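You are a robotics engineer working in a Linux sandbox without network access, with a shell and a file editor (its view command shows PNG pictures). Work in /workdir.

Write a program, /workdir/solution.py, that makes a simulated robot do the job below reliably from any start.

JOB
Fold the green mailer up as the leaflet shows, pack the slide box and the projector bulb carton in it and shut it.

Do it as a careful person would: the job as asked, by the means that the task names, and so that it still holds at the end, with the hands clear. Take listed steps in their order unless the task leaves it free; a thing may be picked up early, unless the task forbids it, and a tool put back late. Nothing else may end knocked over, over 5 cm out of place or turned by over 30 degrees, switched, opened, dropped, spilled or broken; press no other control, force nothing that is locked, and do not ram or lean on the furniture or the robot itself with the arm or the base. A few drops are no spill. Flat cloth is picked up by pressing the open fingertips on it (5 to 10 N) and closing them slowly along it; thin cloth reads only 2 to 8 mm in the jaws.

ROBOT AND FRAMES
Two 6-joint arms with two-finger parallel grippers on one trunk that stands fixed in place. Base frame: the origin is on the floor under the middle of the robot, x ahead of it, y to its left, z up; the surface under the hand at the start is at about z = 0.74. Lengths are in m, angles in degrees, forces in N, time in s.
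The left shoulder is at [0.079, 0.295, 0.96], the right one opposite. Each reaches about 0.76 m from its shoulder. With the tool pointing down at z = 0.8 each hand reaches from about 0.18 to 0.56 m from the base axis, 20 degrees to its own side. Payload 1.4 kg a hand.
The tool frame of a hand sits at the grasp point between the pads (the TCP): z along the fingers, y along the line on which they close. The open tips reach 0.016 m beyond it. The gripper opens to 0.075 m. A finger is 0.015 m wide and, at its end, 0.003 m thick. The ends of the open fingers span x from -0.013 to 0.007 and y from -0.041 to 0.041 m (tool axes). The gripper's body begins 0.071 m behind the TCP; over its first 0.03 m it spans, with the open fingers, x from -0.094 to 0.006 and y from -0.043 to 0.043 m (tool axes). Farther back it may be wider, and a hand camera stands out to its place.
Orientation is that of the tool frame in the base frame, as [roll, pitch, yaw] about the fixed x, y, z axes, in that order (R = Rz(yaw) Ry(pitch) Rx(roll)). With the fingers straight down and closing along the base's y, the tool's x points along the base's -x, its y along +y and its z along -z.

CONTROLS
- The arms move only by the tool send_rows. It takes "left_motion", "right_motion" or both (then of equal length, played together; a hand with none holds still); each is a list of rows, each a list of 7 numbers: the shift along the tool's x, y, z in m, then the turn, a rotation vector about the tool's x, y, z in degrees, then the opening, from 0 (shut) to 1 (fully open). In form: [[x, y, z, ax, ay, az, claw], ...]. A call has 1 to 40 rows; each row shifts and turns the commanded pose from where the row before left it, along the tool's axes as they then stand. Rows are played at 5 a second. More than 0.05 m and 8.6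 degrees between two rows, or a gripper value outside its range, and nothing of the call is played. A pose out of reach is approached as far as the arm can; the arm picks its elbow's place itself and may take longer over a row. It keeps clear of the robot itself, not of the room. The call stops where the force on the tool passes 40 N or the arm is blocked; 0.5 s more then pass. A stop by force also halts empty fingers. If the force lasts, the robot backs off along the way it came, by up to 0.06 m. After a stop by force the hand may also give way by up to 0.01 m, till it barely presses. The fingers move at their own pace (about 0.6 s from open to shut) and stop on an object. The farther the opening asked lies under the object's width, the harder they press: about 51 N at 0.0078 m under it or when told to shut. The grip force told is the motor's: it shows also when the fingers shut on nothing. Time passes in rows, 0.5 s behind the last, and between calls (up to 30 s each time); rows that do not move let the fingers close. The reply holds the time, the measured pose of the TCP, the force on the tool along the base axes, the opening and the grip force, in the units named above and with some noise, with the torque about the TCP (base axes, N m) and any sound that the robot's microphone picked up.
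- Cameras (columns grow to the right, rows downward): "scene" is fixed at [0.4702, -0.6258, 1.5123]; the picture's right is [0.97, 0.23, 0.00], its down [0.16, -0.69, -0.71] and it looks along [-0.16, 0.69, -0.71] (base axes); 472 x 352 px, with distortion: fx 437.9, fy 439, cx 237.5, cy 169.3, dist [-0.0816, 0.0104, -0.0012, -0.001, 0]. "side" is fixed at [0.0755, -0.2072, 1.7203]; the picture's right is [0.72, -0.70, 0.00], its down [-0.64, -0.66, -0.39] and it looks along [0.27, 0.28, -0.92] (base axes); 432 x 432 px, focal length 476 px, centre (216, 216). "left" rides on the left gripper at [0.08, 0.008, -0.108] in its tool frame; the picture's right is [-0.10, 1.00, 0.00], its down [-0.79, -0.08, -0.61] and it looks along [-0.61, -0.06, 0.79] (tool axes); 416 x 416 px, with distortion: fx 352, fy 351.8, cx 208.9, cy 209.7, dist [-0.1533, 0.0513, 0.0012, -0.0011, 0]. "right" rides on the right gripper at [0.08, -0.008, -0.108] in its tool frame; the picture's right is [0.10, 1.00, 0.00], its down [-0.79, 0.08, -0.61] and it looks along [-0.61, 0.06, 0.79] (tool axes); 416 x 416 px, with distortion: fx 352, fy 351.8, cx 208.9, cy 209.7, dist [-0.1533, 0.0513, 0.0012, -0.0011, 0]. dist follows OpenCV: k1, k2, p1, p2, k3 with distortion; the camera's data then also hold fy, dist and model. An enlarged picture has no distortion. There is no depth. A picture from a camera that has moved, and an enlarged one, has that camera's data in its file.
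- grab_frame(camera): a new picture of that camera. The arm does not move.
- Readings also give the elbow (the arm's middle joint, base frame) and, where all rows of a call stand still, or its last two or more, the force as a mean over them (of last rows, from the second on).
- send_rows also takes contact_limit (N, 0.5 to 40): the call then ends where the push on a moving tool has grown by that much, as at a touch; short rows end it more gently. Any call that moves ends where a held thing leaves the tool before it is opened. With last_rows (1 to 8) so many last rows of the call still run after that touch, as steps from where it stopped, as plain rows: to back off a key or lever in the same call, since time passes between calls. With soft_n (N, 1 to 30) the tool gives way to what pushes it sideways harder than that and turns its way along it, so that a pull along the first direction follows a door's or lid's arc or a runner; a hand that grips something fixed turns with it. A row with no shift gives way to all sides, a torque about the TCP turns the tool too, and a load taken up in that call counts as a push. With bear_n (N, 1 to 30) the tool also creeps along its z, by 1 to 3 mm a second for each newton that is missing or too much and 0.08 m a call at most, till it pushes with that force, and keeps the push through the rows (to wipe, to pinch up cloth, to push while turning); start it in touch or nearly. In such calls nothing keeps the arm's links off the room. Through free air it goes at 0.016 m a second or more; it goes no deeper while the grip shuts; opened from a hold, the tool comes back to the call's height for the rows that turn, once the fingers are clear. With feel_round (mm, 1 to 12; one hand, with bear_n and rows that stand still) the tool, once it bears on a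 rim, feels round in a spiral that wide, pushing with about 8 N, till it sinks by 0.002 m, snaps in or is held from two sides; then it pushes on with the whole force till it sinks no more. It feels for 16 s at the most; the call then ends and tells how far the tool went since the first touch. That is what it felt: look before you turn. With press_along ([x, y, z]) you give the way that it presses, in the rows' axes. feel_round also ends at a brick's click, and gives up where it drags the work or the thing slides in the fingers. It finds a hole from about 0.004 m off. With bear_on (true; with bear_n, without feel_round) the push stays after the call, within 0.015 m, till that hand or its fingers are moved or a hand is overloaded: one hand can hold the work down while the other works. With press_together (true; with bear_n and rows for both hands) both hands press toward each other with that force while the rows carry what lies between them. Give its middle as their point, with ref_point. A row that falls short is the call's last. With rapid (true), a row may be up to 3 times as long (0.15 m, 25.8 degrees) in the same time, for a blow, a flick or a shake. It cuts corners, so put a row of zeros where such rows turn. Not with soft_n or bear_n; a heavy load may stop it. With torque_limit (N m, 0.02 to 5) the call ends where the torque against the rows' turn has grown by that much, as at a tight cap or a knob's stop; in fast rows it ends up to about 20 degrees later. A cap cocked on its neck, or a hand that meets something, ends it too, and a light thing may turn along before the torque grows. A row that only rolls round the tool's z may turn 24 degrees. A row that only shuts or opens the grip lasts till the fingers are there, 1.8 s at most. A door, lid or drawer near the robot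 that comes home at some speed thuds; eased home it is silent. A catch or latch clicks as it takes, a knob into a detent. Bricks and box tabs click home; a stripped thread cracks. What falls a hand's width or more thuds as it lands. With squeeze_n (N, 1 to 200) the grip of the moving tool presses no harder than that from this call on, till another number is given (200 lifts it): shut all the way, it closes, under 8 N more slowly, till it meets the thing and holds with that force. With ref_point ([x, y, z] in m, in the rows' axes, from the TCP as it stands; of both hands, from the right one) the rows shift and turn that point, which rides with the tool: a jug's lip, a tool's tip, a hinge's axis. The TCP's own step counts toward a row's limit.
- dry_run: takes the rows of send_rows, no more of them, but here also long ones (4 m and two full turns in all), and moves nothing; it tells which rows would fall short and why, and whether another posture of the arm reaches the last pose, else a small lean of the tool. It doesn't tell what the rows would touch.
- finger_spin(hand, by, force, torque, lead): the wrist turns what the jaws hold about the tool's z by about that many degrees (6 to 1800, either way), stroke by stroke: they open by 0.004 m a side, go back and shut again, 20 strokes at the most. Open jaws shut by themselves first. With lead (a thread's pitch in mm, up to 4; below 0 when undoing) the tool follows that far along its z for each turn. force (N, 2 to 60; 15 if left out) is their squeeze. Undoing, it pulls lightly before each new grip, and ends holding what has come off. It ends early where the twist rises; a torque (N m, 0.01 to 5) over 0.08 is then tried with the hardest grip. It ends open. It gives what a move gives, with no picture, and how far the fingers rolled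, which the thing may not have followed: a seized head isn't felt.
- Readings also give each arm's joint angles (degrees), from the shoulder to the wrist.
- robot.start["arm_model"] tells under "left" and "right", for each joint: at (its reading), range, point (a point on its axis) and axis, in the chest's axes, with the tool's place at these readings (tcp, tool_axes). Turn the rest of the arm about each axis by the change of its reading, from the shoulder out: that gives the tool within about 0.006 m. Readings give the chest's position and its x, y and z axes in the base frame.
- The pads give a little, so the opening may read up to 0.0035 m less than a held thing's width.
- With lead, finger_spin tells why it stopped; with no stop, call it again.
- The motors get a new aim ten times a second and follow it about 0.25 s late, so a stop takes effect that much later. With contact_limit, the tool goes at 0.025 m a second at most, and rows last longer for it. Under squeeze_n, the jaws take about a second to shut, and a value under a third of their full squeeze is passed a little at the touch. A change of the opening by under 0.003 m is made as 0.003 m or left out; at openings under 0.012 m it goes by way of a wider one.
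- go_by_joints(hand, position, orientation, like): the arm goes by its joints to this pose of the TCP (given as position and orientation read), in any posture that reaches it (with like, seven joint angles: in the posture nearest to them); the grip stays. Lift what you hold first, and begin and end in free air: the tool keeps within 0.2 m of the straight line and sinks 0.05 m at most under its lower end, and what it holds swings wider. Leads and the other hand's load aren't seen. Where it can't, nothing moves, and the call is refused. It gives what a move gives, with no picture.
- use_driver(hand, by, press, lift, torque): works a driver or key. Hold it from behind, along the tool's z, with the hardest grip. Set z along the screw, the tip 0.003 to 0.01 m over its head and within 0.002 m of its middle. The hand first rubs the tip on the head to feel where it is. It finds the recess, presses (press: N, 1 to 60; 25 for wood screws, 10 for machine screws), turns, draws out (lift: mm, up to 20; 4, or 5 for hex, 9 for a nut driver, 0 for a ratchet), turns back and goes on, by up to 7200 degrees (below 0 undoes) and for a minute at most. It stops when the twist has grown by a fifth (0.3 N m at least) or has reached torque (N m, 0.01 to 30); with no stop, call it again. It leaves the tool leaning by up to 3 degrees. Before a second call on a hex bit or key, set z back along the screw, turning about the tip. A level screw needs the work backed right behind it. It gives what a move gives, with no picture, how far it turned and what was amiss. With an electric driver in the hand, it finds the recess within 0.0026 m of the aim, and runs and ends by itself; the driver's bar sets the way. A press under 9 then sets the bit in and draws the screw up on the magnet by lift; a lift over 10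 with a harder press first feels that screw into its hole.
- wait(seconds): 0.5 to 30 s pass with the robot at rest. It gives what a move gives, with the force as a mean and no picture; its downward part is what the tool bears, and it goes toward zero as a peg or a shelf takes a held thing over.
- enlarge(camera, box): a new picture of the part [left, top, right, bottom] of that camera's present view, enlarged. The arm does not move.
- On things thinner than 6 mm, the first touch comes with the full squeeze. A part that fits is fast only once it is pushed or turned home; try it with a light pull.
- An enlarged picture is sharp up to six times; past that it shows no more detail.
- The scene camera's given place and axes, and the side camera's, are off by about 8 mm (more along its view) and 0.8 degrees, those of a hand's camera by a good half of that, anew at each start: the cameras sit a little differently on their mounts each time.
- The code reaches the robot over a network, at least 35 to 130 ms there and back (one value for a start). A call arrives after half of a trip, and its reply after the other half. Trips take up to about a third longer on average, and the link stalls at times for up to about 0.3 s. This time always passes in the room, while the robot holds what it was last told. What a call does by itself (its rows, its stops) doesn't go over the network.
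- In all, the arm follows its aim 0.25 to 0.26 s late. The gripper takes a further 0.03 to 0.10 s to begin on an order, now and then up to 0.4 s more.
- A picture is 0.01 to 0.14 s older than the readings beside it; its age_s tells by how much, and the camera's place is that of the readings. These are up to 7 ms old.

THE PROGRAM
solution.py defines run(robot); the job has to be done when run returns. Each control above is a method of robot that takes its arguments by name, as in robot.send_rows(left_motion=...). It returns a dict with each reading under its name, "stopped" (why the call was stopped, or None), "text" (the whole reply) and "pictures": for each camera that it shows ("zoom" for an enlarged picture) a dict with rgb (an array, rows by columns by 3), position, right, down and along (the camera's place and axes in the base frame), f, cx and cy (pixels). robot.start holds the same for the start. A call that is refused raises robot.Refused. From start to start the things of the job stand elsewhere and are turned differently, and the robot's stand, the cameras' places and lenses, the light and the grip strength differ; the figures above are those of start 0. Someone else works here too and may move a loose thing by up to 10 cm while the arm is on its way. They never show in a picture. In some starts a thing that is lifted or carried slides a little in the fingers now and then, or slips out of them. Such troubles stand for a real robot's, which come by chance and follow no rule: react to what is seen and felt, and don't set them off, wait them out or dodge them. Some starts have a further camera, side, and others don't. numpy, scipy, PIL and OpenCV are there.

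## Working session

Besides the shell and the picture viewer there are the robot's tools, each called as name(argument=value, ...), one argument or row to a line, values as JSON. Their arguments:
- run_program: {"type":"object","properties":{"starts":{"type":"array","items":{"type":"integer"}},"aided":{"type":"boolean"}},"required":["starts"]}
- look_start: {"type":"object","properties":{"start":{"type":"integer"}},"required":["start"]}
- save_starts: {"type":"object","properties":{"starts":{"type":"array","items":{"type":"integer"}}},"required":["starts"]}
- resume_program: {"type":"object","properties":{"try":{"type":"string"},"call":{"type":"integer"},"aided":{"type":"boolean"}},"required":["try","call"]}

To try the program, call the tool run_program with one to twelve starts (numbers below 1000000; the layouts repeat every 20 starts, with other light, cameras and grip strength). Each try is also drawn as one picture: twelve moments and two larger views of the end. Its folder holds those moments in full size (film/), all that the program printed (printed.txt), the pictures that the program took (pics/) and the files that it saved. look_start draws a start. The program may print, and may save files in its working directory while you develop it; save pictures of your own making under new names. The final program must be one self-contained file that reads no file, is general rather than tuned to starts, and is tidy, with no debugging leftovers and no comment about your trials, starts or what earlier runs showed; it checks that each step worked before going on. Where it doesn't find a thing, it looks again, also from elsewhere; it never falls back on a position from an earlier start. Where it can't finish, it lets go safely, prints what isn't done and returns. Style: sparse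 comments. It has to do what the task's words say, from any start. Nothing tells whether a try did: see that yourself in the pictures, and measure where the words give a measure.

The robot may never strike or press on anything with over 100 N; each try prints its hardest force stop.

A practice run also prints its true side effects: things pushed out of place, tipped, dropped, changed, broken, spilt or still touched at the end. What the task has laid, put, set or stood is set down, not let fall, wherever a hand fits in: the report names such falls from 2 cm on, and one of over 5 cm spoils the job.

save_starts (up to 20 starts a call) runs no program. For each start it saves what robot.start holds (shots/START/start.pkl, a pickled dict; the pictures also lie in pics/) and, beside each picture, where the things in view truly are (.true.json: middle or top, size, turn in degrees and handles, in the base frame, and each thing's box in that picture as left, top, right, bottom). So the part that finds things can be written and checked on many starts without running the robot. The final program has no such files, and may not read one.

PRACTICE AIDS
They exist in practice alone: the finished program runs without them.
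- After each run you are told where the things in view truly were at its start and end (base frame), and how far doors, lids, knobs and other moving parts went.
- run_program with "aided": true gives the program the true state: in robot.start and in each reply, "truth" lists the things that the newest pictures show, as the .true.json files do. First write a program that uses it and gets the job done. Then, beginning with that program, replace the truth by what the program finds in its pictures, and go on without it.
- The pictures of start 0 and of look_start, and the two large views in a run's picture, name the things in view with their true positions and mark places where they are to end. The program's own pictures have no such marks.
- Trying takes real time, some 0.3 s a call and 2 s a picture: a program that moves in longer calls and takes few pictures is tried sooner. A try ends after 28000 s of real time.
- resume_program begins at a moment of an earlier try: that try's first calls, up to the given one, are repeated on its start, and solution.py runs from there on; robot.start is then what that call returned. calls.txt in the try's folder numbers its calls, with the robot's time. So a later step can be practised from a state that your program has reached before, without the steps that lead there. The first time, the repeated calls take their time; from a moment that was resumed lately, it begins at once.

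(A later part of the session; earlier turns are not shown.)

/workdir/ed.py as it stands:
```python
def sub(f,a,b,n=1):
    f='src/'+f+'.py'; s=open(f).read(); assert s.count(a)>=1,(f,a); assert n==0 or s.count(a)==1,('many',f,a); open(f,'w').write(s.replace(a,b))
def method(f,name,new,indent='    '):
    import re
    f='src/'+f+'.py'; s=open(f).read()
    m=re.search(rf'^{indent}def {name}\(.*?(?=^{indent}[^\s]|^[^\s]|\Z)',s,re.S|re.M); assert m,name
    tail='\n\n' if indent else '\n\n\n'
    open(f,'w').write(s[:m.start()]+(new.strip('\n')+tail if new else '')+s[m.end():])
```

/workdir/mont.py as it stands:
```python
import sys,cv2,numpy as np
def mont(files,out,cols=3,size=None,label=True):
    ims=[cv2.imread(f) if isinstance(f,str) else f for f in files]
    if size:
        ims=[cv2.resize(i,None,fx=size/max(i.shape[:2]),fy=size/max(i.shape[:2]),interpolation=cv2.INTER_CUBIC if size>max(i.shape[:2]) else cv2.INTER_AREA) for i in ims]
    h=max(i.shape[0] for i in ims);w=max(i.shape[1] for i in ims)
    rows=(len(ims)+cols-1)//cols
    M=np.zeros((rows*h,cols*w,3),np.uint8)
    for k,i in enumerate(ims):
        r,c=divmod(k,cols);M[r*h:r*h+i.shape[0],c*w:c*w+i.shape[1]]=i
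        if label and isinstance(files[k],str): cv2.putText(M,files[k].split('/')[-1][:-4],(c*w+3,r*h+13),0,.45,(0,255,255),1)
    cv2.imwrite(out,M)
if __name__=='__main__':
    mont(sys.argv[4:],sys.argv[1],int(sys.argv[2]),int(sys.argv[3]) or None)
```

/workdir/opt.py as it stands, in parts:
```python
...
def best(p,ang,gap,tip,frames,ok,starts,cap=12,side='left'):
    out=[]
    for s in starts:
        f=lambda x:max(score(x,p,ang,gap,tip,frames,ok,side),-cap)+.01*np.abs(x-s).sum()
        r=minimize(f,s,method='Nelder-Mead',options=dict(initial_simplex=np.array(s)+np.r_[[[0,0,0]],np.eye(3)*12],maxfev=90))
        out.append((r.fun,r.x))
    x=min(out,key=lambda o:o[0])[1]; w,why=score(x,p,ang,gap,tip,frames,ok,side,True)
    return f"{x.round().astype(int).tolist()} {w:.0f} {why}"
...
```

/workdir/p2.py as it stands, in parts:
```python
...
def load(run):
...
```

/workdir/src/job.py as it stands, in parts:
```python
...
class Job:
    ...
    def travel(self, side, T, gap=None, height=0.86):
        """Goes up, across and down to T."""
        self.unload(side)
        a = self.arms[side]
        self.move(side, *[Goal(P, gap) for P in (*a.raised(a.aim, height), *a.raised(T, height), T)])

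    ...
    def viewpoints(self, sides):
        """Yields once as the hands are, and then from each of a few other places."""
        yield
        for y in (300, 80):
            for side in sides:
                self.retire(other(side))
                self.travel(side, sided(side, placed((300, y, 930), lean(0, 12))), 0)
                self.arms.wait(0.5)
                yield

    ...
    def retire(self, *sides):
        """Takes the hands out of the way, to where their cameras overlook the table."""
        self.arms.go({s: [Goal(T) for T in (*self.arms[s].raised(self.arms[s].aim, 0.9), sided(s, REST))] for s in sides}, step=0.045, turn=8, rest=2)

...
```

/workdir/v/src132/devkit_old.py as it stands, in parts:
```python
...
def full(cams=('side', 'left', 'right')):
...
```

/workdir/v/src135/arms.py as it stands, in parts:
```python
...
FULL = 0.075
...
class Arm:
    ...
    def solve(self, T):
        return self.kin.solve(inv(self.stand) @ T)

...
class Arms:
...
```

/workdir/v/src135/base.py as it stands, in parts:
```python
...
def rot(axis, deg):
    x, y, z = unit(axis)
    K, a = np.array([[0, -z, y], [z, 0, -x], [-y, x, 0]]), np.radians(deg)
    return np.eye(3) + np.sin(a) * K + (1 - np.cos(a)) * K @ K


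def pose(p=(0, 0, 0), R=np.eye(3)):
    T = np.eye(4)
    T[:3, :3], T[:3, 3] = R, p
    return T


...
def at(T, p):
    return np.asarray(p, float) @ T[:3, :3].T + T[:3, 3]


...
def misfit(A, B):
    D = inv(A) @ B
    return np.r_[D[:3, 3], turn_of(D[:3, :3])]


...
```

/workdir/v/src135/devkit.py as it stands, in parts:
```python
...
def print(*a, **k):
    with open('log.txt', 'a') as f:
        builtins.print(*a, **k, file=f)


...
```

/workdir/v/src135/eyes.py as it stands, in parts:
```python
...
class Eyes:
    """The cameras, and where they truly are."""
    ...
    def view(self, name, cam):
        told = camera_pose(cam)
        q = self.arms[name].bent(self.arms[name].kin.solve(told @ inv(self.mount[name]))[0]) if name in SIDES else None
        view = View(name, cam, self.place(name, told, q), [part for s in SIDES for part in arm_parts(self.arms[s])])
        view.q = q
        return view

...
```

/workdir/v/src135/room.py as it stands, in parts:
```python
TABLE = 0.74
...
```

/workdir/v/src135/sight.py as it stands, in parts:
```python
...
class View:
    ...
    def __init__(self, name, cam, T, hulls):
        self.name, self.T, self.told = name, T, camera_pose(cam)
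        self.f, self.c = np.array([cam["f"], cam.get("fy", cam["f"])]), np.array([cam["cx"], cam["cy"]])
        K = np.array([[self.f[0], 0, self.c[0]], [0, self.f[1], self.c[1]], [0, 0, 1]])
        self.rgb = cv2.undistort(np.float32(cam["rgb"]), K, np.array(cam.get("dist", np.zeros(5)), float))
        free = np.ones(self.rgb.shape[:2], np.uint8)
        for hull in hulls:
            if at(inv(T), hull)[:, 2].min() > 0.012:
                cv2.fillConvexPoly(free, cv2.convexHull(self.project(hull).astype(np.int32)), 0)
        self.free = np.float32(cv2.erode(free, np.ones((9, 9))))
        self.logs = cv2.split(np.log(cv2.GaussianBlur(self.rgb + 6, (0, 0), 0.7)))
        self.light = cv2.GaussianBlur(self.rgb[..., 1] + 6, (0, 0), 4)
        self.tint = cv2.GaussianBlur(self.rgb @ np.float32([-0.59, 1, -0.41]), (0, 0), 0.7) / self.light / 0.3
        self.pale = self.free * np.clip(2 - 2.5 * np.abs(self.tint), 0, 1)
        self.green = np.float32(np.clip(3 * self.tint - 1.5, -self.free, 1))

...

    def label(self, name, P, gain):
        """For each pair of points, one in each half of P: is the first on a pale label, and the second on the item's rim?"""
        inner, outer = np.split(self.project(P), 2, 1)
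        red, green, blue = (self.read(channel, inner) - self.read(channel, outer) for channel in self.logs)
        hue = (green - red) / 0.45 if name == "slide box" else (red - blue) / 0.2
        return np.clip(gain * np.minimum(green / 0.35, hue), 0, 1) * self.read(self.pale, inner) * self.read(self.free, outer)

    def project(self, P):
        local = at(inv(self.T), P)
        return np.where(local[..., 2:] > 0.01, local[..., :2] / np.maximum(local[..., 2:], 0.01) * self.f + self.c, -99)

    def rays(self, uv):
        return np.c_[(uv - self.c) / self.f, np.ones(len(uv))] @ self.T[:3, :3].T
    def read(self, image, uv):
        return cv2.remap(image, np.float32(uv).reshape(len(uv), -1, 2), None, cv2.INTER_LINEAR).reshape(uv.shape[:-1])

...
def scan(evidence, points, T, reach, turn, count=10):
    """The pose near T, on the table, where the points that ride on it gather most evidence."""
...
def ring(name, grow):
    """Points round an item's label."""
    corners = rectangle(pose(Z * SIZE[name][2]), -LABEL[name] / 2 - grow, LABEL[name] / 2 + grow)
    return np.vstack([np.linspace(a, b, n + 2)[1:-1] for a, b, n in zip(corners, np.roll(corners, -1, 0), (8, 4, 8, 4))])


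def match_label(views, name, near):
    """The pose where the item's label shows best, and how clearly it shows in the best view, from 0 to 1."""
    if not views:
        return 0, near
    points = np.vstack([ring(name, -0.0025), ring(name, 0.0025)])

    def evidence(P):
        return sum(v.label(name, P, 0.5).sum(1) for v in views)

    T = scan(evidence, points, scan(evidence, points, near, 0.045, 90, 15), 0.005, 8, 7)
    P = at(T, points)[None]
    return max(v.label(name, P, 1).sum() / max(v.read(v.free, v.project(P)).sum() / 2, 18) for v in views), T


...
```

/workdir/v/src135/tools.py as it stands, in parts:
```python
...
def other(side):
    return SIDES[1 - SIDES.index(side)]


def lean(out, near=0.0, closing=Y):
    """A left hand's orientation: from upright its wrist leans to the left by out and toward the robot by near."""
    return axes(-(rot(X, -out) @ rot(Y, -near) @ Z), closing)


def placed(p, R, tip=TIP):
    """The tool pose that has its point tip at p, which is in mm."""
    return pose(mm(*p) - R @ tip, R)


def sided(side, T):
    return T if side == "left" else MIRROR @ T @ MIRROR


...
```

```bash
cd /workdir && cat fake.py | head -60; cat > i9.py <<'E'
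from lib import *
st=pickle.load(open('shots/0/start.pkl','rb'))
class R: start=st
arms=Arms(R); eyes=Eyes(R,arms)
cells=[(x,y) for x in np.arange(.25,.69,.03) for y in np.arange(-.02,.5,.03)]
def cover(T,gap):
    a=arms['left']; q,sp=a.solve(T)
    if sp<5: return None
    a.q=q; a.read=T; a.opening=gap
    C=T@eyes.mount['left']
    v=eyes.view('left',dict(eyes.lens['left'],position=C[:3,3],right=C[:3,0],down=C[:3,1],along=C[:3,2]))
    return np.array([min(v.read(v.free,v.project(at(pose([x,y,TABLE],rot(Z,yaw)),ring('slide box',.004))[None])).mean() for yaw in (0,90))>.9 for x,y in cells])
opts={}
for x in (280,330,380):
  for y in range(40,460,40):
    for z in (930,980):
      for near in (0,12,25):
        for cl,nm in ((Y,'Y'),(X,'X')):
          for gap in (0,):
            c=cover(placed((x,y,z),lean(0,near,cl)),gap)
            if c is not None: opts[(x,y,z,near,nm)]=c
def show(c):
    for r in c.reshape(15,-1)[::-1]: print(''.join('#' if k else '.' for k in r[::-1]))
rest=cover(placed((280,420,960),lean(0,0,X)),FULL); print('rest',rest.mean()); show(rest)
cur=rest|cover(placed((300,300,930),lean(0,12)),0)|cover(placed((300,80,930),lean(0,12)),0); print(cur.mean()); show(cur)
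have=rest.copy()
for k in range(3):
    b=max(opts,key=lambda o:(have|opts[o]).sum()); have|=opts[b]; print(b,have.mean()); show(have)
E
python3 i9.py
```

```text
from lib import *
import lib, clr, builtins
G=lib.__dict__
G['f3']=lambda *a:''
for n in ("log_stop","log",'log_see','log_shot','log_item','log_survey','peek','log_lean'): G[n]=lambda *a,**k:None
exec(open('src/job.py').read(),G)
REC=[]; STAGE=['']
class FR:
    def __init__(s): s.start=pickle.load(open('shots/18/start.pkl','rb'))
def play(self,orders,**o):
    for s,r in orders.items():
        a=self[s]; a.cmd=a.read=r[-1][0]; a.q=a.kin.solve(a.read)[0]; a.opening=max(a.gap,JOB.width if a.gap==0 and o.get('squeeze_n') else 0)
    if STAGE[0].startswith('seat') and o.get('rest',1): pass
_order=lib.Arm.order
def order(self,T,gap,push,tip):
    r=_order(self,T,gap,push,tip); REC.append((STAGE[0],self.side,self.aim,max(gap,self.opening if gap==0 else 0),JOB.frame,dict(JOB.angle),self.solve(self.aim)[1],np.linalg.norm(turn_of(self.aim[:3,:3].T@T[:3,:3])))); return r
lib.Arm.order=order; lib.Arm.true=lambda s:s.__dict__.get('aim') if 'aim' in s.__dict__ else s.kin.chain(s.q)[0]
lib.Arms.play=play; lib.Arms.wait=lambda s,t:None
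class FJ(lib.Job):
    width=0; off=np.eye(4); ear_rest=17; lids=[0,78,90,92]
    def see(self,doubt={}):
        f=sys._getframe(1).f_code.co_name
        for c,(lo,hi) in doubt.items():
            if c=='left back ear' and f!='ear': v=self.ear_rest
            elif c=='back': v={'lift_back':54 if self.frame[0,3]>.29 else 30,'over_back':144 if lo>=100 else 84,'ear':63,'prop_back':84}[f]
            elif c=='front': v={'pry_front':22,'over_front':85,'ear':70}[f]
            elif c=="lid": v={"look_at_wing":0,"lay_lid":48 if hi<80 else 78,"shut":90}[f]
            elif c=="tuck" and f=="lay_lid": v=115
            else: v=57 if c=='tuck' else 97 if 'ear' in c or 'wing' in c else self.angle[c]
            self.angle[c]=v
    def slide(self,t):
        lib.Job.slide(self,t); self.frame=t@self.off
    def seat(self,side):
        lib.Job.seat(self,side); self.arms.clicks+=1
    def find(self,n): self.width=SIZE[n][1]
    def spot_item(self,n,T): self.k=getattr(self,'k',0)+1; return self.k%2==0
STAGES=[s.__name__ for _,s in lib.STEPS]
def dry(home=.305,off=np.eye(4),first='raise_back',last=None,**kw):
    global JOB
    REC.clear(); STAGE[0]=''; JOB=FJ(FR()); JOB.lids=[0,45,78,90,48,48,25,25,45,78,90,75,75,85,92]; JOB.__dict__.update(kw); JOB.off=off; JOB.home=station(home); JOB.frame=station(home+.02)@off; JOB.item={n:PARK[s] for n,s in zip(SIZE,SIDES)}
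    JOB.retire(*SIDES); S=STAGES; JOB.drag(station(home))
    for n in S[S.index(first):S.index(last)+1 if last else None]:
        STAGE[0]=n; JOB.width=0
        try: getattr(JOB,n)()
        except Trouble as e: builtins.print(n,'TROUBLE',e)
    return list(REC)
if __name__=='__main__':
    H=np.full((140,240),.2); who=np.full(H.shape,-1); S=STAGES
    for home in (.27,.305):
        R=dry(home); print(len(R))
        for n in S:
            r=[x for x in R if x[0]==n]
            if not r: continue
            pl=[];
            for x in r:
                P=np.vstack(list(clr.body(x[1],x[2],x[3])[0].values()))
                d=np.maximum(np.array([-1,-1,.80])-P[:,:3],P[:,:3]-[.16,1,.89]); pl.append((np.linalg.norm(np.maximum(d,0),axis=1)-P[:,3]).min())
                if n=='pack': continue
                for p in P[P[:,2]-P[:,3]<.82]:
                    k=int(p[3]/.005+.5); i,j=int((.75-p[0])/.005),int((.6-p[1])/.005); dd=p[3]**2-.005**2*(np.mgrid[-k:k+1,-k:k+1]**2).sum(0); h=np.where(dd>-1e-5,p[2]-np.sqrt(np.abs(dd))-.74,1); sl=np.s_[i-k:i+k+1,j-k:j+k+1]
rest 0.1259259259259259
..................
..................
..................
..................
..................
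..................
..................
..................
..................
...###............
...##.............
...##.............
...###...####.....
...##########.....
...##########.....
0.5592592592592592
##....####....###.
###....###...####.
###....###...###..
###....####.####..
.###....###.###...
.###....#######...
.####...######....
..###....####....#
..###....####....#
..####...####...##
...###############
...###############
...###...####.....
...##########.....
...##########.....
(280, 280, 980, 25, 'Y') 0.5814814814814815
#####.......######
#####.......######
#####......#######
######.....######.
######....######..
.######..#######..
.##############...
.##############...
..############....
..###########.....
...##....####.....
...##.............
...###...####.....
...##########.....
...##########.....
(280, 120, 980, 12, 'Y') 0.7777777777777778
#########...######
#########...######
#########..#######
##########.######.
################.#
.###############.#
.##############.##
.##############.##
..############.###
..################
...##..###########
...##...##########
...###...####.....
...##########.....
...##########.....
(280, 400, 980, 12, 'Y') 0.8703703703703703
#########.########
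#########.########
##################
#################.
################.#
################.#
###############.##
###############.##
##############.###
##################
##################
##################
...###...####.....
...##########.....
...##########.....
```

```bash
cd /workdir && mkdir -p v/src140 && cp src/*.py v/src140/ && python3 - <<'E'
from ed import *
method('sight','label','''    def label(self, name, P, gain):
        """For each three points, one in each third of P: are they on a pale label, on the item's rim and just off the item?
        The slide box is glossy, and glare may whiten its rim too."""
        inner, rim, outer = np.split(self.project(P), 3, 1)
        red, green, blue = (self.read(channel, inner) - self.read(channel, rim) for channel in self.logs)
        hue = (green - red) / 0.45 if name == "slide box" else (red - blue) / 0.2
        plain = np.clip(gain * np.minimum(green / 0.35, hue), 0, 1) * self.read(self.pale, inner) * self.read(self.free, rim)
        if name != "slide box":
            return plain
        step = self.read(self.logs[1], rim) - self.read(self.logs[1], outer)
        return np.maximum(plain, np.clip(gain * step / 0.3, 0, 1) * self.read(self.glare, rim) * self.read(self.free, outer))
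''')
sub('sight','''        self.green = np.float32(''','''        self.glare = self.pale * np.clip((self.rgb[..., 1] - 170) / 40, 0, 1)
        self.green = np.float32(''')
sub('sight','points = np.vstack([ring(name, -0.0025), ring(name, 0.0025)])','points = np.vstack([ring(name, grow) for grow in (-0.0025, 0.0025, 0.009)])')
sub('sight','v.project(P)).sum() / 2, 18)','v.project(P)).sum() / 3, 18)')
sub('job','''        for y in (300, 80):
            for side in sides:
                self.retire(other(side))
                self.travel(side, sided(side, placed((300, y, 930), lean(0, 12))), 0)''','''        for y in (260, 400, 120):
            for side in sides:
                self.retire(other(side))
                self.travel(side, sided(side, placed((280, y, 970), lean(0, 18))), 0)''')
E
cat > i10.py <<'E'
from lib import *
import types
old=types.ModuleType('old')
for f in ('base','model','arms','tools','room','sight'): exec(open(f'v/src140/{f}.py').read(),old.__dict__)
def true_pose(truth,name,gauge):
    t=truth.get('projector bulb carton' if name=='bulb carton' else name)
    if t is None: return None
    return gauge@pose([*t['centre'][:2],t['centre'][2]-.0095],rot(Z,t['yaw']))
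res=[]
for f in sorted(glob.glob('runs/1[34]*/item_*_sl.pkl')):
    args,name,near,T0,truth,gauge=pickle.load(open(f,'rb'))
    G=true_pose(truth,name,gauge)
    for sel in (lambda a:a[0]=='scene',lambda a:True):
        aa=[a for a in args if sel(a)]
        if not aa: continue
        r=[]
        for M in (old.__dict__,globals()):
            s,T=M['match_label']([M['View'](*a) for a in aa],name,near)
            e=misfit(G,T) if G is not None else np.full(6,np.nan)
            r+=[s,1000*np.linalg.norm(e[:2]),abs((e[5]+90)%180-90)]
        res.append((f,len(aa),*r))
for r in res:
    if (r[5]>.55)!=(r[2]>.55) or (r[5]>.45 and not r[6]<4) : print(r[0][5:],r[1],'old %.2f %.0f %.0f  new %.2f %.0f %.0f'%r[2:])
print(len(res))
E
time python3 i10.py
```

```text
131_start15/item_067_sl.pkl 1 old 0.74 3 1  new 0.95 7 0
131_start16/item_067_sl.pkl 1 old 0.38 31 89  new 0.96 6 1
131_start16/item_102_sl.pkl 1 old 0.46 10 1  new 0.93 6 1
131_start16/item_110_sl.pkl 1 old 0.36 8 0  new 1.00 4 1
131_start19/item_083_sl.pkl 2 old 0.95 3 0  new 0.97 4 0
131_start4/item_109_sl.pkl 1 old 0.48 9 1  new 1.00 2 2
131_start4/item_109_sl.pkl 2 old 0.94 6 1  new 0.96 4 1
131_start6/item_124_sl.pkl 2 old 1.00 1 0  new 0.95 5 1
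131_start9/item_111_sl.pkl 1 old 0.72 4 1  new 0.99 4 1
132_start10/item_067_sl.pkl 1 old 0.89 1 0  new 0.50 6 0
132_start10/item_083_sl.pkl 1 old 0.50 9 1  new 0.95 1 0
132_start16/item_067_sl.pkl 1 old 0.38 32 90  new 0.96 6 1
132_start16/item_102_sl.pkl 1 old 0.48 10 1  new 0.94 6 1
132_start16/item_110_sl.pkl 1 old 0.34 7 0  new 0.99 2 0
132_start20/item_110_sl.pkl 2 old 1.00 4 2  new 1.06 4 2
132_start20/item_472_sl.pkl 2 old 1.00 4 2  new 1.00 4 2
132_start22/item_098_sl.pkl 1 old 0.98 4 1  new 1.02 10 1
132_start25/item_412_sl.pkl 1 old 1.00 4 0  new 1.02 4 0
132_start27/item_067_sl.pkl 1 old 0.20 3 1  new 0.87 5 2
132_start27/item_067_sl.pkl 2 old 1.00 6 0  new 1.00 5 1
132_start27/item_092_sl.pkl 1 old 0.28 25 2  new 0.86 33 1
132_start27/item_092_sl.pkl 2 old 0.96 17 1  new 0.82 30 2
132_start27/item_098_sl.pkl 1 old 0.37 4 2  new 0.84 5 1
132_start27/item_098_sl.pkl 3 old 0.82 5 1  new 0.82 5 3
132_start27/item_101_sl.pkl 1 old 0.30 4 2  new 0.96 5 0
132_start27/item_101_sl.pkl 2 old 1.00 4 1  new 1.03 4 2
132_start27/item_109_sl.pkl 2 old 1.00 3 1  new 0.98 5 1
132_start27/item_450_sl.pkl 1 old 0.69 2 0  new 0.74 7 4
132_start27/item_450_sl.pkl 2 old 1.00 4 0  new 0.99 5 1
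132_start37/item_479_sl.pkl 1 old 0.94 1 1  new 0.91 4 1
135_start20/item_093_sl.pkl 1 old 0.78 3 3  new 0.72 4 0
135_start37/item_428_sl.pkl 1 old 0.91 2 2  new 0.91 7 1
135_start39/item_062_sl.pkl 1 old 0.94 1 0  new 0.64 6 0
135_start39/item_062_sl.pkl 1 old 0.94 1 0  new 0.64 6 0
135_start39/item_077_sl.pkl 1 old 0.44 6 1  new 0.78 3 1
135_start39/item_472_sl.pkl 1 old 0.43 4 7  new 0.82 2 1
135_start41/item_062_sl.pkl 1 old 0.71 1 0  new 0.73 8 3
135_start41/item_062_sl.pkl 1 old 0.71 1 0  new 0.73 8 3
135_start41/item_080_sl.pkl 1 old 0.74 2 1  new 0.72 6 3
135_start41/item_080_sl.pkl 2 old 1.00 4 0  new 0.98 5 1
135_start41/item_088_sl.pkl 1 old 0.34 5 0  new 0.81 1 1
135_start41/item_368_sl.pkl 1 old 1.00 4 0  new 1.00 4 0
135_start49/item_103_sl.pkl 1 old 0.73 5 1  new 0.94 5 1
135_start53/item_427_sl.pkl 1 old 0.94 2 0  new 0.77 7 0
140_start61/item_090_sl.pkl 1 old 0.96 2 0  new 0.74 7 0
140_start61/item_095_sl.pkl 1 old 0.65 4 7  new 0.65 9 1
140_start61/item_095_sl.pkl 2 old 0.35 34 88  new 0.92 4 0
140_start61/item_103_sl.pkl 1 old 0.97 3 1  new 0.78 9 0
140_start63/item_097_sl.pkl 1 old 0.78 2 1  new 0.66 9 1
140_start63/item_097_sl.pkl 2 old 0.99 3 1  new 1.00 8 1
140_start63/item_409_sl.pkl 1 old 0.79 2 1  new 0.81 7 3
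140_start64/item_064_sl.pkl 1 old 0.29 12 1  new 0.97 5 2
140_start64/item_064_sl.pkl 1 old 0.29 12 1  new 0.97 5 2
140_start64/item_074_sl.pkl 1 old 0.28 12 2  new 0.97 5 0
140_start64/item_074_sl.pkl 1 old 0.28 12 2  new 0.97 5 0
140_start64/item_087_sl.pkl 1 old 0.28 12 1  new 0.97 5 0
140_start64/item_087_sl.pkl 1 old 0.28 12 1  new 0.97 5 0
140_start64/item_096_sl.pkl 1 old 0.27 11 1  new 0.97 5 3
140_start64/item_096_sl.pkl 2 old 0.89 2 0  new 0.99 6 0
140_start64/item_128_sl.pkl 1 old 0.30 11 1  new 0.96 5 2
140_start69/item_108_sl.pkl 2 old 0.95 3 2  new 0.95 5 0
140_start69/item_116_sl.pkl 1 old 0.95 3 0  new 0.81 7 0
140_start71/item_067_sl.pkl 1 old 0.48 8 1  new 0.91 2 1
140_start71/item_075_sl.pkl 1 old 0.55 6 1  new 1.00 1 2
140_start71/item_084_sl.pkl 1 old 0.45 7 1  new 0.83 4 0
140_start71/item_418_sl.pkl 1 old 0.48 3 8  new 0.80 4 0
140_start75/item_062_sl.pkl 1 old 0.49 8 0  new 1.00 1 0
140_start75/item_062_sl.pkl 1 old 0.49 8 0  new 1.00 1 0
140_start75/item_067_sl.pkl 1 old 0.24 37 0  new 0.46 37 1
140_start75/item_067_sl.pkl 1 old 0.24 37 0  new 0.46 37 1
140_start75/item_073_sl.pkl 1 old 0.49 7 1  new 1.00 2 1
140_start75/item_073_sl.pkl 1 old 0.49 7 1  new 1.00 2 1
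140_start75/item_074_sl.pkl 1 old 0.49 7 1  new 1.00 1 0
140_start75/item_074_sl.pkl 1 old 0.49 7 1  new 1.00 1 0
140_start75/item_080_sl.pkl 1 old 0.49 7 1  new 1.00 2 1
140_start75/item_080_sl.pkl 1 old 0.49 7 1  new 1.00 2 1
140_start75/item_089_sl.pkl 1 old 0.49 8 0  new 1.00 1 0
140_start75/item_089_sl.pkl 1 old 0.49 8 0  new 1.00 1 0
140_start75/item_094_sl.pkl 1 old 0.22 892 70  new 0.47 876 68
140_start75/item_103_sl.pkl 1 old 0.48 6 0  new 1.00 2 1
140_start75/item_103_sl.pkl 2 old 0.34 3 0  new 1.00 3 1
140_start75/item_110_sl.pkl 1 old 0.48 7 1  new 1.00 2 1
140_start75/item_110_sl.pkl 2 old 0.32 2 0  new 1.00 3 1
140_start75/item_118_sl.pkl 1 old 0.49 7 0  new 1.00 1 0
140_start75/item_118_sl.pkl 1 old 0.49 7 0  new 1.00 1 0
140_start75/item_124_sl.pkl 1 old 0.24 37 0  new 0.46 37 1
140_start75/item_124_sl.pkl 2 old 0.24 37 0  new 0.46 37 1
140_start78/item_076_sl.pkl 1 old 0.50 2 1  new 0.46 6 2
140_start78/item_084_sl.pkl 1 old 0.78 7 1  new 0.78 4 0
424
real	3m6.693s
user	2m52.529s
sys	0m16.032s
```

```bash
cd /workdir && python3 - <<'E'
from ed import *
method('sight','label','''    def label(self, name, P, gain, glare):
        """For each three points, one in each third of P: is the first on a pale label, and the second on the item's rim?
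        With glare it also counts if the second is whitened, and the third is off the item."""
        inner, rim, outer = np.split(self.project(P), 3, 1)
        red, green, blue = (self.read(channel, inner) - self.read(channel, rim) for channel in self.logs)
        hue = (green - red) / 0.45 if name == "slide box" else (red - blue) / 0.2
        plain = np.clip(gain * np.minimum(green / 0.35, hue), 0, 1) * self.read(self.pale, inner) * self.read(self.free, rim)
        if not glare:
            return plain
        step = self.read(self.logs[1], rim) - self.read(self.logs[1], outer)
        return 0.8 * np.maximum(plain, np.clip(gain * step / 0.3, 0, 1) * self.read(self.white, rim) * self.read(self.free, outer))
''')
sub('sight','self.glare = self.pale','self.white = self.pale')
method('sight','match_label','''def match_label(views, name, near, glare=False):
    """How clearly the item's label shows in the best view, from 0 to 1, and the pose where it shows best."""
    if not views:
        return 0, near
    points = np.vstack([ring(name, grow) for grow in (-0.0025, 0.0025, 0.009)])

    def evidence(P):
        return sum(v.label(name, P, 0.5, glare).sum(1) for v in views)

    T = scan(evidence, points, scan(evidence, points, near, 0.045, 90, 15), 0.005, 8, 7)
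    P = at(T, points)[None]
    score = max(v.label(name, P, 1, glare).sum() / max(v.read(v.free, v.project(P[:, :48])).sum() / 2, 18) for v in views)
    if score < 0.6 and name == "slide box" and not glare:
        return max((score, T), match_label(views, name, near, True), key=lambda match: match[0])
    return score, T
''',0)
E
grep -n "def match_label" -B3 -A20 src/sight.py; sed -i "s/if (r\[5\]>.55)!=(r\[2\]>.55) or (r\[5\]>.45 and not r\[6\]<4)/if (r[5]>.55)!=(r[2]>.55) or (r[5]>.42 and not r[6]<6.5)/" i10.py; time python3 i10.py
```

```text
207-    return np.vstack([np.linspace(a, b, n + 2)[1:-1] for a, b, n in zip(corners, np.roll(corners, -1, 0), (8, 4, 8, 4))])
208-
209-
210:def match_label(views, name, near):
211-    """The pose where the item's label shows best, and how clearly it shows in the best view, from 0 to 1."""
212-    if not views:
213-        return 0, near
214-    points = np.vstack([ring(name, grow) for grow in (-0.0025, 0.0025, 0.009)])
215-
216-    def evidence(P):
217-        return sum(v.label(name, P, 0.5).sum(1) for v in views)
218-
219-    T = scan(evidence, points, scan(evidence, points, near, 0.045, 90, 15), 0.005, 8, 7)
220-    P = at(T, points)[None]
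221-    return max(v.label(name, P, 1).sum() / max(v.read(v.free, v.project(P)).sum() / 3, 18) for v in views), T
222-
223-
224-def candidates(views, name):
225-    """Poses on the table where the item's colour shows, the likeliest first."""
226-    top = np.mgrid[0.15:0.8:0.005, -0.6:0.6:0.005, :1].transpose(1, 2, 3, 0)[:, :, 0] + Z * (TABLE + SIZE[name][2])
227-    amount, seen = np.zeros((2, *top.shape[:2]), np.float32)
228-    for v in views:
229-        amount += v.read(v.paint(name), v.project(top))
230-        seen += v.read(v.free, v.project(top))Traceback (most recent call last):
  File "<stdin>", line 15, in <module>
  File "/workdir/ed.py", line 6, in method
    m=re.search(rf'^{indent}def {name}\(.*?(?=^{indent}[^\s]|^[^\s]|\Z)',s,re.S|re.M); assert m,name
                                                                                              ^
AssertionError: match_label
Traceback (most recent call last):
  File "/workdir/i10.py", line 18, in <module>
    s,T=M['match_label']([M['View'](*a) for a in aa],name,near)
        ~~~~~~~~~~~~~~~~^^^^^^^^^^^^^^^^^^^^^^^^^^^^^^^^^^^^^^^
  File "<string>", line 219, in match_label
  File "<string>", line 170, in scan
  File "<string>", line 217, in evidence
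  File "<string>", line 217, in <genexpr>
TypeError: View.label() missing 1 required positional argument: 'glare'

real	0m0.980s
user	0m0.976s
sys	0m0.100s
```

```bash
cd /workdir && python3 - <<'E'
from ed import *
method('sight','match_label','''def match_label(views, name, near, glare=False):
    """How clearly the item's label shows in the best view, from 0 to 1, and the pose where it shows best."""
    if not views:
        return 0, near
    points = np.vstack([ring(name, grow) for grow in (-0.0025, 0.0025, 0.009)])

    def evidence(P):
        return sum(v.label(name, P, 0.5, glare).sum(1) for v in views)

    T = scan(evidence, points, scan(evidence, points, near, 0.045, 90, 15), 0.005, 8, 7)
    P = at(T, points)[None]
    score = max(v.label(name, P, 1, glare).sum() / max(v.read(v.free, v.project(P[:, :48])).sum() / 2, 18) for v in views)
    if score < 0.6 and name == "slide box" and not glare:
        return max((score, T), match_label(views, name, near, True), key=lambda match: match[0])
    return score, T

''','')
E
grep -n "def match_label" -B3 -A20 src/sight.py;  time python3 i10.py
```

```text
207-    return np.vstack([np.linspace(a, b, n + 2)[1:-1] for a, b, n in zip(corners, np.roll(corners, -1, 0), (8, 4, 8, 4))])
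208-
209-
210:def match_label(views, name, near, glare=False):
211-    """How clearly the item's label shows in the best view, from 0 to 1, and the pose where it shows best."""
212-    if not views:
213-        return 0, near
214-    points = np.vstack([ring(name, grow) for grow in (-0.0025, 0.0025, 0.009)])
215-
216-    def evidence(P):
217-        return sum(v.label(name, P, 0.5, glare).sum(1) for v in views)
218-
219-    T = scan(evidence, points, scan(evidence, points, near, 0.045, 90, 15), 0.005, 8, 7)
220-    P = at(T, points)[None]
221-    score = max(v.label(name, P, 1, glare).sum() / max(v.read(v.free, v.project(P[:, :48])).sum() / 2, 18) for v in views)
222-    if score < 0.6 and name == "slide box" and not glare:
223-        return max((score, T), match_label(views, name, near, True), key=lambda match: match[0])
224-    return score, T
225-
226-
227-def candidates(views, name):
228-    """Poses on the table where the item's colour shows, the likeliest first."""
229-    top = np.mgrid[0.15:0.8:0.005, -0.6:0.6:0.005, :1].transpose(1, 2, 3, 0)[:, :, 0] + Z * (TABLE + SIZE[name][2])
230-    amount, seen = np.zeros((2, *top.shape[:2]), np.float32)
131_start16/item_067_sl.pkl 1 old 0.38 31 89  new 0.77 6 1
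131_start16/item_102_sl.pkl 1 old 0.46 10 1  new 0.74 6 1
131_start16/item_110_sl.pkl 1 old 0.36 8 0  new 0.80 4 1
131_start4/item_109_sl.pkl 1 old 0.48 9 1  new 0.80 2 2
132_start10/item_083_sl.pkl 1 old 0.50 9 1  new 0.75 1 0
132_start16/item_067_sl.pkl 1 old 0.38 32 90  new 0.77 6 1
132_start16/item_102_sl.pkl 1 old 0.48 10 1  new 0.76 6 1
132_start16/item_110_sl.pkl 1 old 0.34 7 0  new 0.79 2 0
132_start27/item_067_sl.pkl 1 old 0.20 3 1  new 0.70 5 2
132_start27/item_092_sl.pkl 1 old 0.28 25 2  new 0.69 33 1
132_start27/item_092_sl.pkl 2 old 0.96 17 1  new 0.96 17 1
132_start27/item_098_sl.pkl 1 old 0.37 4 2  new 0.68 5 1
132_start27/item_101_sl.pkl 1 old 0.30 4 2  new 0.77 5 0
135_start28/item_481_sl.pkl 2 old 0.44 19 0  new 0.44 19 0
135_start39/item_077_sl.pkl 1 old 0.44 6 1  new 0.63 3 1
135_start39/item_472_sl.pkl 1 old 0.43 4 7  new 0.64 2 1
135_start41/item_088_sl.pkl 1 old 0.34 5 0  new 0.64 1 1
140_start61/item_095_sl.pkl 2 old 0.35 34 88  new 0.73 4 0
140_start64/item_064_sl.pkl 1 old 0.29 12 1  new 0.78 5 2
140_start64/item_064_sl.pkl 1 old 0.29 12 1  new 0.78 5 2
140_start64/item_074_sl.pkl 1 old 0.28 12 2  new 0.78 5 0
140_start64/item_074_sl.pkl 1 old 0.28 12 2  new 0.78 5 0
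140_start64/item_087_sl.pkl 1 old 0.28 12 1  new 0.78 5 0
140_start64/item_087_sl.pkl 1 old 0.28 12 1  new 0.78 5 0
140_start64/item_096_sl.pkl 1 old 0.27 11 1  new 0.78 5 3
140_start64/item_128_sl.pkl 1 old 0.30 11 1  new 0.77 5 2
140_start71/item_067_sl.pkl 1 old 0.48 8 1  new 0.73 2 1
140_start71/item_075_sl.pkl 1 old 0.55 6 1  new 0.82 1 2
140_start71/item_084_sl.pkl 1 old 0.45 7 1  new 0.67 4 0
140_start71/item_418_sl.pkl 1 old 0.48 3 8  new 0.63 4 0
140_start75/item_062_sl.pkl 1 old 0.49 8 0  new 0.80 1 0
140_start75/item_062_sl.pkl 1 old 0.49 8 0  new 0.80 1 0
140_start75/item_073_sl.pkl 1 old 0.49 7 1  new 0.80 2 1
140_start75/item_073_sl.pkl 1 old 0.49 7 1  new 0.80 2 1
140_start75/item_074_sl.pkl 1 old 0.49 7 1  new 0.80 1 0
140_start75/item_074_sl.pkl 1 old 0.49 7 1  new 0.80 1 0
140_start75/item_080_sl.pkl 1 old 0.49 7 1  new 0.80 2 1
140_start75/item_080_sl.pkl 1 old 0.49 7 1  new 0.80 2 1
140_start75/item_089_sl.pkl 1 old 0.49 8 0  new 0.80 1 0
140_start75/item_089_sl.pkl 1 old 0.49 8 0  new 0.80 1 0
140_start75/item_103_sl.pkl 1 old 0.48 6 0  new 0.80 2 1
140_start75/item_103_sl.pkl 2 old 0.34 3 0  new 0.80 3 1
140_start75/item_110_sl.pkl 1 old 0.48 7 1  new 0.80 2 1
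140_start75/item_110_sl.pkl 2 old 0.32 2 0  new 0.80 3 1
140_start75/item_118_sl.pkl 1 old 0.49 7 0  new 0.80 1 0
140_start75/item_118_sl.pkl 1 old 0.49 7 0  new 0.80 1 0
140_start78/item_084_sl.pkl 1 old 0.78 7 1  new 0.78 7 1
424
real	4m29.721s
user	4m5.474s
sys	0m23.895s
```

```bash
cd /workdir && cat src/base.py src/model.py; grep -n "log" src/{arms,sight,eyes,tools,room}.py | grep -v "logs\|np.log"; sed -n 1,100p src/devkit.py; sed -n 120,170p src/devkit.py
```

```text
import re
from contextlib import contextmanager, suppress
from copy import copy

import cv2
import numpy as np
from scipy.linalg import block_diag
from scipy.optimize import least_squares
from scipy.spatial.transform import Rotation as Rot

X, Y, Z = np.eye(3)
SIDES = ("left", "right")


def unit(v):
    v = np.asarray(v, float)
    return v / np.sqrt(v @ v)


def rot(axis, deg):
    x, y, z = unit(axis)
    K, a = np.array([[0, -z, y], [z, 0, -x], [-y, x, 0]]), np.radians(deg)
    return np.eye(3) + np.sin(a) * K + (1 - np.cos(a)) * K @ K


def pose(p=(0, 0, 0), R=np.eye(3)):
    T = np.eye(4)
    T[:3, :3], T[:3, 3] = R, p
    return T


def inv(T):
    return pose(-T[:3, :3].T @ T[:3, 3], T[:3, :3].T)


def at(T, p):
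    return np.asarray(p, float) @ T[:3, :3].T + T[:3, 3]


def about(point, axis, deg):
    R = rot(axis, deg)
    return pose(point - R @ np.asarray(point, float), R)


def turn_of(R):
    return Rot.from_matrix(R).as_rotvec(degrees=True)


def misfit(A, B):
    D = inv(A) @ B
    return np.r_[D[:3, 3], turn_of(D[:3, :3])]


def axes(z, y):
    """Tool orientation with the fingers along z, closing as nearly along y as they can."""
    z = unit(z)
    x = unit(np.cross(y, z))
    return np.column_stack([x, np.cross(z, x), z])


def blend(A, B, s, roll=0.0):
    """The pose at the share s of the way from A to B, which includes that roll about z."""
    R = A[:3, :3] @ Rot.from_rotvec(s * turn_of(A[:3, :3].T @ B[:3, :3] @ rot(Z, -roll)), degrees=True).as_matrix()
    return pose(A[:3, 3] + s * (B[:3, 3] - A[:3, 3]), R @ rot(Z, s * roll))


def swing(a, b, axis):
    """The angle about axis that takes a toward b."""
    return np.degrees(np.arctan2(np.cross(a, b) @ axis, a @ b - (a @ axis) * (b @ axis)))


class Kin:
    """One arm's kinematics in the base frame."""

    def __init__(self, model, chest):
        use = [0, 1, 3, 4, 5, 6]
        self.q0 = np.array(model["at"])[use]
        self.lo, self.hi = np.array(model["range"])[use].T
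        self.point = p = np.array(model["point"])[use] + chest
        self.axis = a = np.array([unit(model["axis"][i]) for i in use])
        self.tool = pose(np.add(model["tcp"], chest), Rot.from_matrix(np.array(model["tool_axes"]).T).as_matrix())
        self.wrist = p[5] + (p[4] - p[5]) @ a[5] * a[5]

    def chain(self, q):
        """The tool's pose, and each joint's place and axis."""
        R, t, points, spins = np.eye(3), np.zeros(3), [], []
        for a, p, d in zip(self.axis, self.point, q - self.q0):
            points.append(R @ p + t)
            spins.append(R @ a)
            J = rot(a, d)
            R, t = R @ J, t + R @ (p - J @ p)
        return pose(t, R) @ self.tool, np.array(points), np.array(spins)

    def solve(self, T):
        """Joint angles for the pose T, and the degrees to spare at the tightest joint (below 0: out of reach)."""
        p, a, w = self.point, self.axis, self.wrist
        D = T @ inv(self.tool)
        pan = swing(w - p[0], at(D, w) - p[0], a[0])
        D = about(p[0], a[0], -pan) @ D
        roll = D[:3, :3] @ a[5]
        bend = np.degrees(np.arccos(np.clip(roll @ a[1], -1, 1)) - np.arccos(a[5] @ a[1])) * np.sign(np.cross(a[1], a[5]) @ a[4])
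        pitch = swing(rot(a[4], bend) @ a[5], roll, a[1])
        spin = swing(a[4], (rot(a[1], pitch) @ rot(a[4], bend)).T @ D[:3, :3] @ a[4], a[5])
        upper, fore = p[2] - p[1], p[3] - p[2]
        span = at(D, w) - rot(a[1], pitch) @ (w - p[3]) - p[1]
        cosine = (span @ span - upper @ upper - fore @ fore) / (2 * np.linalg.norm(upper) * np.linalg.norm(fore))
        elbow = np.degrees(np.arccos(np.clip(cosine, -1, 1))) - swing(upper, fore, a[1])
        lift = swing(upper + rot(a[1], elbow) @ fore, span, a[1])
        q = (self.q0 + [pan, lift, elbow, pitch - lift - elbow, bend, spin] + 180) % 360 - 180
        return q, min((q - self.lo).min(), (self.hi - q).min(), 200 * (0.99 - cosine))


def mm(*v):
    return np.array(v, float) / 1000


HALF = 0.0015


def blank():
    """The mailer's panels as name: (parent, hinge point, hinge axis, outline). Its x points to the lid, its y to the left."""
    def both(*half):
        return mm(*half, *[(u, -v) for u, v in half[::-1]])

    panels = {
        "base": (None, None, None, both((-51.7, 83.3), (51.7, 83.3))),
        "front": ("base", mm(-51.7, 0, 0), Y, both((-106.3, 0.1), (-109.2, 7.1), (-116.3, 10), (-116.3, 80), (-51.7, 80))),
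        "back": ("base", mm(51.7, 0, 0), -Y, both((51.7, 80), (116.7, 80))),
        "lid": ("back", mm(116.7, 0, 0), -Y, both((116.7, 72), (216.5, 72))),
        "tuck": ("lid", mm(216.5, 0, 0), -Y, both((216.5, 67.5), (254.6, 67.5), (264.6, 64.8), (271.9, 57.5), (274.6, 47.5))),
    }
    ear = [(54.8, 80), (54.8, 123.6), (58.5, 127.2), (98.7, 127.2), (113, 101.7), (113.5, 80)]
    wing = [(119.5, 72), (122, 84.3), (126.8, 96.5), (134, 106.6), (145.4, 116.7), (161.6, 128), (190, 128), (208.5, 72)]
    for side, s in (("left", 1), ("right", -1)):
        for name, parent, hinge, outline in (
                ("front ear", "front", 80, [(-u, v) for u, v in ear]),
                ("back ear", "back", 80, ear),
                ("wing", "lid", 72, wing),
                ("outer", "base", 83.3, [(-53, 83.3), (-53, 148.3), (53, 148.3), (53, 83.3)]),
                ("top", side + " outer", 148.3, [(-48.8, 148.3), (-48.7, 155.3), (48.7, 155.3), (48.8, 148.3)]),
                ("inner", side + " top", 155.3, [(-48.7, 155.3), (-46, 218.3), (46, 218.3), (48.7, 155.3)])):
            panels[side + " " + name] = (parent, mm(0, s * hinge, 0), s * X, mm(*outline) * [1, s])
    return panels


PANELS = blank()
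CREASES = list(PANELS)[1:]


def panel_poses(frame, angle):
    out = {"base": frame}
    for name in CREASES:
        parent, point, axis, _ = PANELS[name]
        out[name] = out[parent] @ about(point, axis, angle[name]) if angle.get(name) else out[parent]
    return out
src/arms.py:83:        log_lean(leaned)
src/arms.py:148:                log('drift')
src/arms.py:162:                log_stop(stopped, orders)
src/arms.py:176:                    log(f'SHORT {shorts} ' + re.search(r"out of reach(.{0,70})", self.now["text"])[1])


import pickle, glob, os, builtins


def print(*a, **k):
    with open('log.txt', 'a') as f:
        builtins.print(*a, **k, file=f)


class Counted:
    def __init__(self, robot, n=0):
        self.robot, self.n, self.start, self.Refused, self.time = robot, n, robot.start, robot.Refused, robot.start['time']
        self.truth = {t['name']: t for t in robot.start.get('truth', [])}

    def __getattr__(self, name):
        def call(**k):
            self.n += 1
            r = getattr(self.robot, name)(**k)
            self.time = r.get('time', self.time)
            if name in ('grab_frame', 'enlarge'):
                self.truth.update({t['name']: t for t in r.get('truth', [])})
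            else:
                self.truth = {}
            return r
        return call


_init = View.__init__
def _keep(self, *a):
    _init(self, *a)
    self.args = a
View.__init__ = _keep


def nick(n):
    return "".join(w[0].upper() if w in ("left", "right") else w[:2] for w in n.split())


def f3(v, k=1000):
    return "[" + " ".join(f"{x*k:.0f}" for x in v) + "]"


def true_frame():
    t = RB.truth.get("green mailer")
    return t and pose([*t["centre"][:2], 0.7415], rot(Z, (t["yaw"] + 180) % 180 - 90))


def true_angles():
    return {t["name"][13:].replace(" wall top", " top").replace(" wall", "").replace("lid wing", "wing").replace(" flap", "").replace("lid tuck", "tuck"): t["now"]
            for t in RB.truth.values() if "now" in t and t["name"].startswith("green mailer ")}


def true_item(name):
    return next((pose([*t["centre"][:2], t["centre"][2] - .0095], rot(Z, t["yaw"])) for n, t in RB.truth.items() if n.endswith(name) and 'goal' not in n), None)


def gauge():
    return JOB.__dict__.get('gauge', np.eye(4))


def log(tag, s=None):
    if s is None:
        return print(tag)
    a, Mi = JOB.arms[s], inv(JOB.frame)
    print(tag, s[0], f3(at(Mi @ a.aim, TIP)), 'e', f3(at(Mi @ a.true(), TIP) - at(Mi @ a.aim, TIP)), f'g{a.opening*1000:.1f}', f3(a.force, 1) if np.linalg.norm(a.force) > 22 else '')


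def log_stop(stopped, orders):
    import sys
    f, names = sys._getframe(1), []
    while f:
        names.append(f'{f.f_code.co_name}'); f = f.f_back
    print('STOP', stopped[8:80], '<'.join(names[2:6]), *[f"{s[0]} {f3(at(inv(JOB.frame) @ a.true(), TIP))} F{f3(a.force, 1)} q{f3(a.q, 1)}" for s, a in JOB.arms.arm.items() if s in orders])


def log_shot(s, on=True):
    if on:
        v = JOB.eyes.grab(s)
        cv2.imwrite(f'shot_{RB.n:03d}.png', np.uint8(v.rgb[:, :, ::-1].clip(0, 255)))


def log_lean(n):
    if n > 7:
        print(f'~{n}', end=' ')


def log_see(views, frame, B, doubt, share):
    import sys
    F, A, before = true_frame(), true_angles(), (JOB.frame, JOB.angle)
    last = JOB.__dict__.setdefault('shown', dict.fromkeys(CREASES, 0.0))
    s = ' '.join(f"{nick(c)}={B[c]:.0f}" + (f"/{A[c]:.0f}" if c in A and abs(A[c] - B[c]) > 2.5 else '' if c in A else '?')
                 for c in CREASES if c in doubt or abs(A.get(c, B[c]) - last[c]) > 2.5 or abs(A.get(c, B[c]) - B[c]) > 12)
    last.update({c: A.get(c, B[c]) for c in CREASES if c in doubt or abs(A.get(c, B[c]) - last[c]) > 2.5})
    e = '' if F is None else misfit(gauge() @ F, frame)[[0, 1, 5]] * (1000, 1000, 1)
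    f = sys._getframe(2)
    print(f' @{RB.n} {f.f_code.co_name}', f3(frame[:2, 3]), f'{swing(X, frame[:3, 0], Z):.0f}', ('E' + f3(e, 1)) if len(e) and np.abs(e).max() > 3.5 else '', f's{share:.1f}' if share < .55 else '', s)
    pickle.dump(([v.args for v in views], before, doubt, frame, B, RB.truth, gauge()), open(f'see_{RB.n:03d}.pkl', 'wb'))



def save(name):
    arms = JOB.arms
    arms.wait(0.5)
    pickle.dump((RB.n, RB.time, name, {k: v for k, v in JOB.eyes.__dict__.items() if k not in ('robot', 'arms')}, {k: v for k, v in JOB.__dict__.items() if k not in ('arms', 'robot', 'eyes')},
                 {s: {k: v for k, v in arms[s].__dict__.items() if k != 'kin'} for s in SIDES}, MODEL), open(f'cp_{name}.pkl', 'wb'))
    print(f'== {name} {RB.n} t={RB.time:.0f}')


def begin(robot, cls):
    """Returns the name of the last stage that is done."""
    global RB, JOB, MODEL
    done = None
    if robot.start['time'] > 0:
        cks = [pickle.load(open(f, 'rb')) for f in sorted(glob.glob('/workdir/runs/*/cp_*.pkl'), reverse=True)[:900]]
        best = min(cks, key=lambda ck: abs(ck[1] - robot.start['time']) / 10 + 300 * sum(np.abs(ck[5][s]['read'][:3, 3] - robot.start[s + '_position']).max() for s in SIDES))
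        print('resuming', best[2], best[0], round(best[1] - robot.start['time'], 2))
        n, _, done, eyes, job, arms, MODEL = best
        robot.start['arm_model'], robot.start['pictures'] = MODEL, eyes['lens']
        RB = Counted(robot, n)
        JOB = cls(RB)
        JOB.__dict__.update(job)
        JOB.eyes.__dict__.update(eyes)
        for s in SIDES:
            JOB.arms[s].__dict__.update(arms[s])
    else:
        RB, MODEL = Counted(robot), robot.start['arm_model']
        JOB = cls(RB)
    return done


def run(robot):
    done = begin(robot, Job)
    stages = [s.__name__ for _, s in STEPS]
    stages = stages[stages.index(done) + 1:] if done else stages
    try:
        for name in stages[:stages.index(LAST) + 1] if LAST in stages else stages:
            getattr(JOB, name)()
            save(name)
    except Trouble as e:
        print("TROUBLE", e)
        peek()
        JOB.withdraw()
```

```bash
cd /workdir && cat runs/140_start68/printed.txt | cut -c1-600 | head; ls runs/140_start68 | grep -v "see_\|item_\|cp_"; ls runs/140_start68/film; tail -3 runs/140_start68/calls.txt | cut -c1-300
```

```text
calls.txt
film
film.png
log.txt
pics
printed.txt
solution.py
00_0s.png
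01_33s.png
02_58s.png
03_100s.png
04_142s.png
05_190s.png
06_273s.png
07_339s.png
08_469s.png
09_646s.png
10_722s.png
11_802s.png
565 797.7 s enlarge
566 801.1 s send_rows
567 802.2 s wait
```

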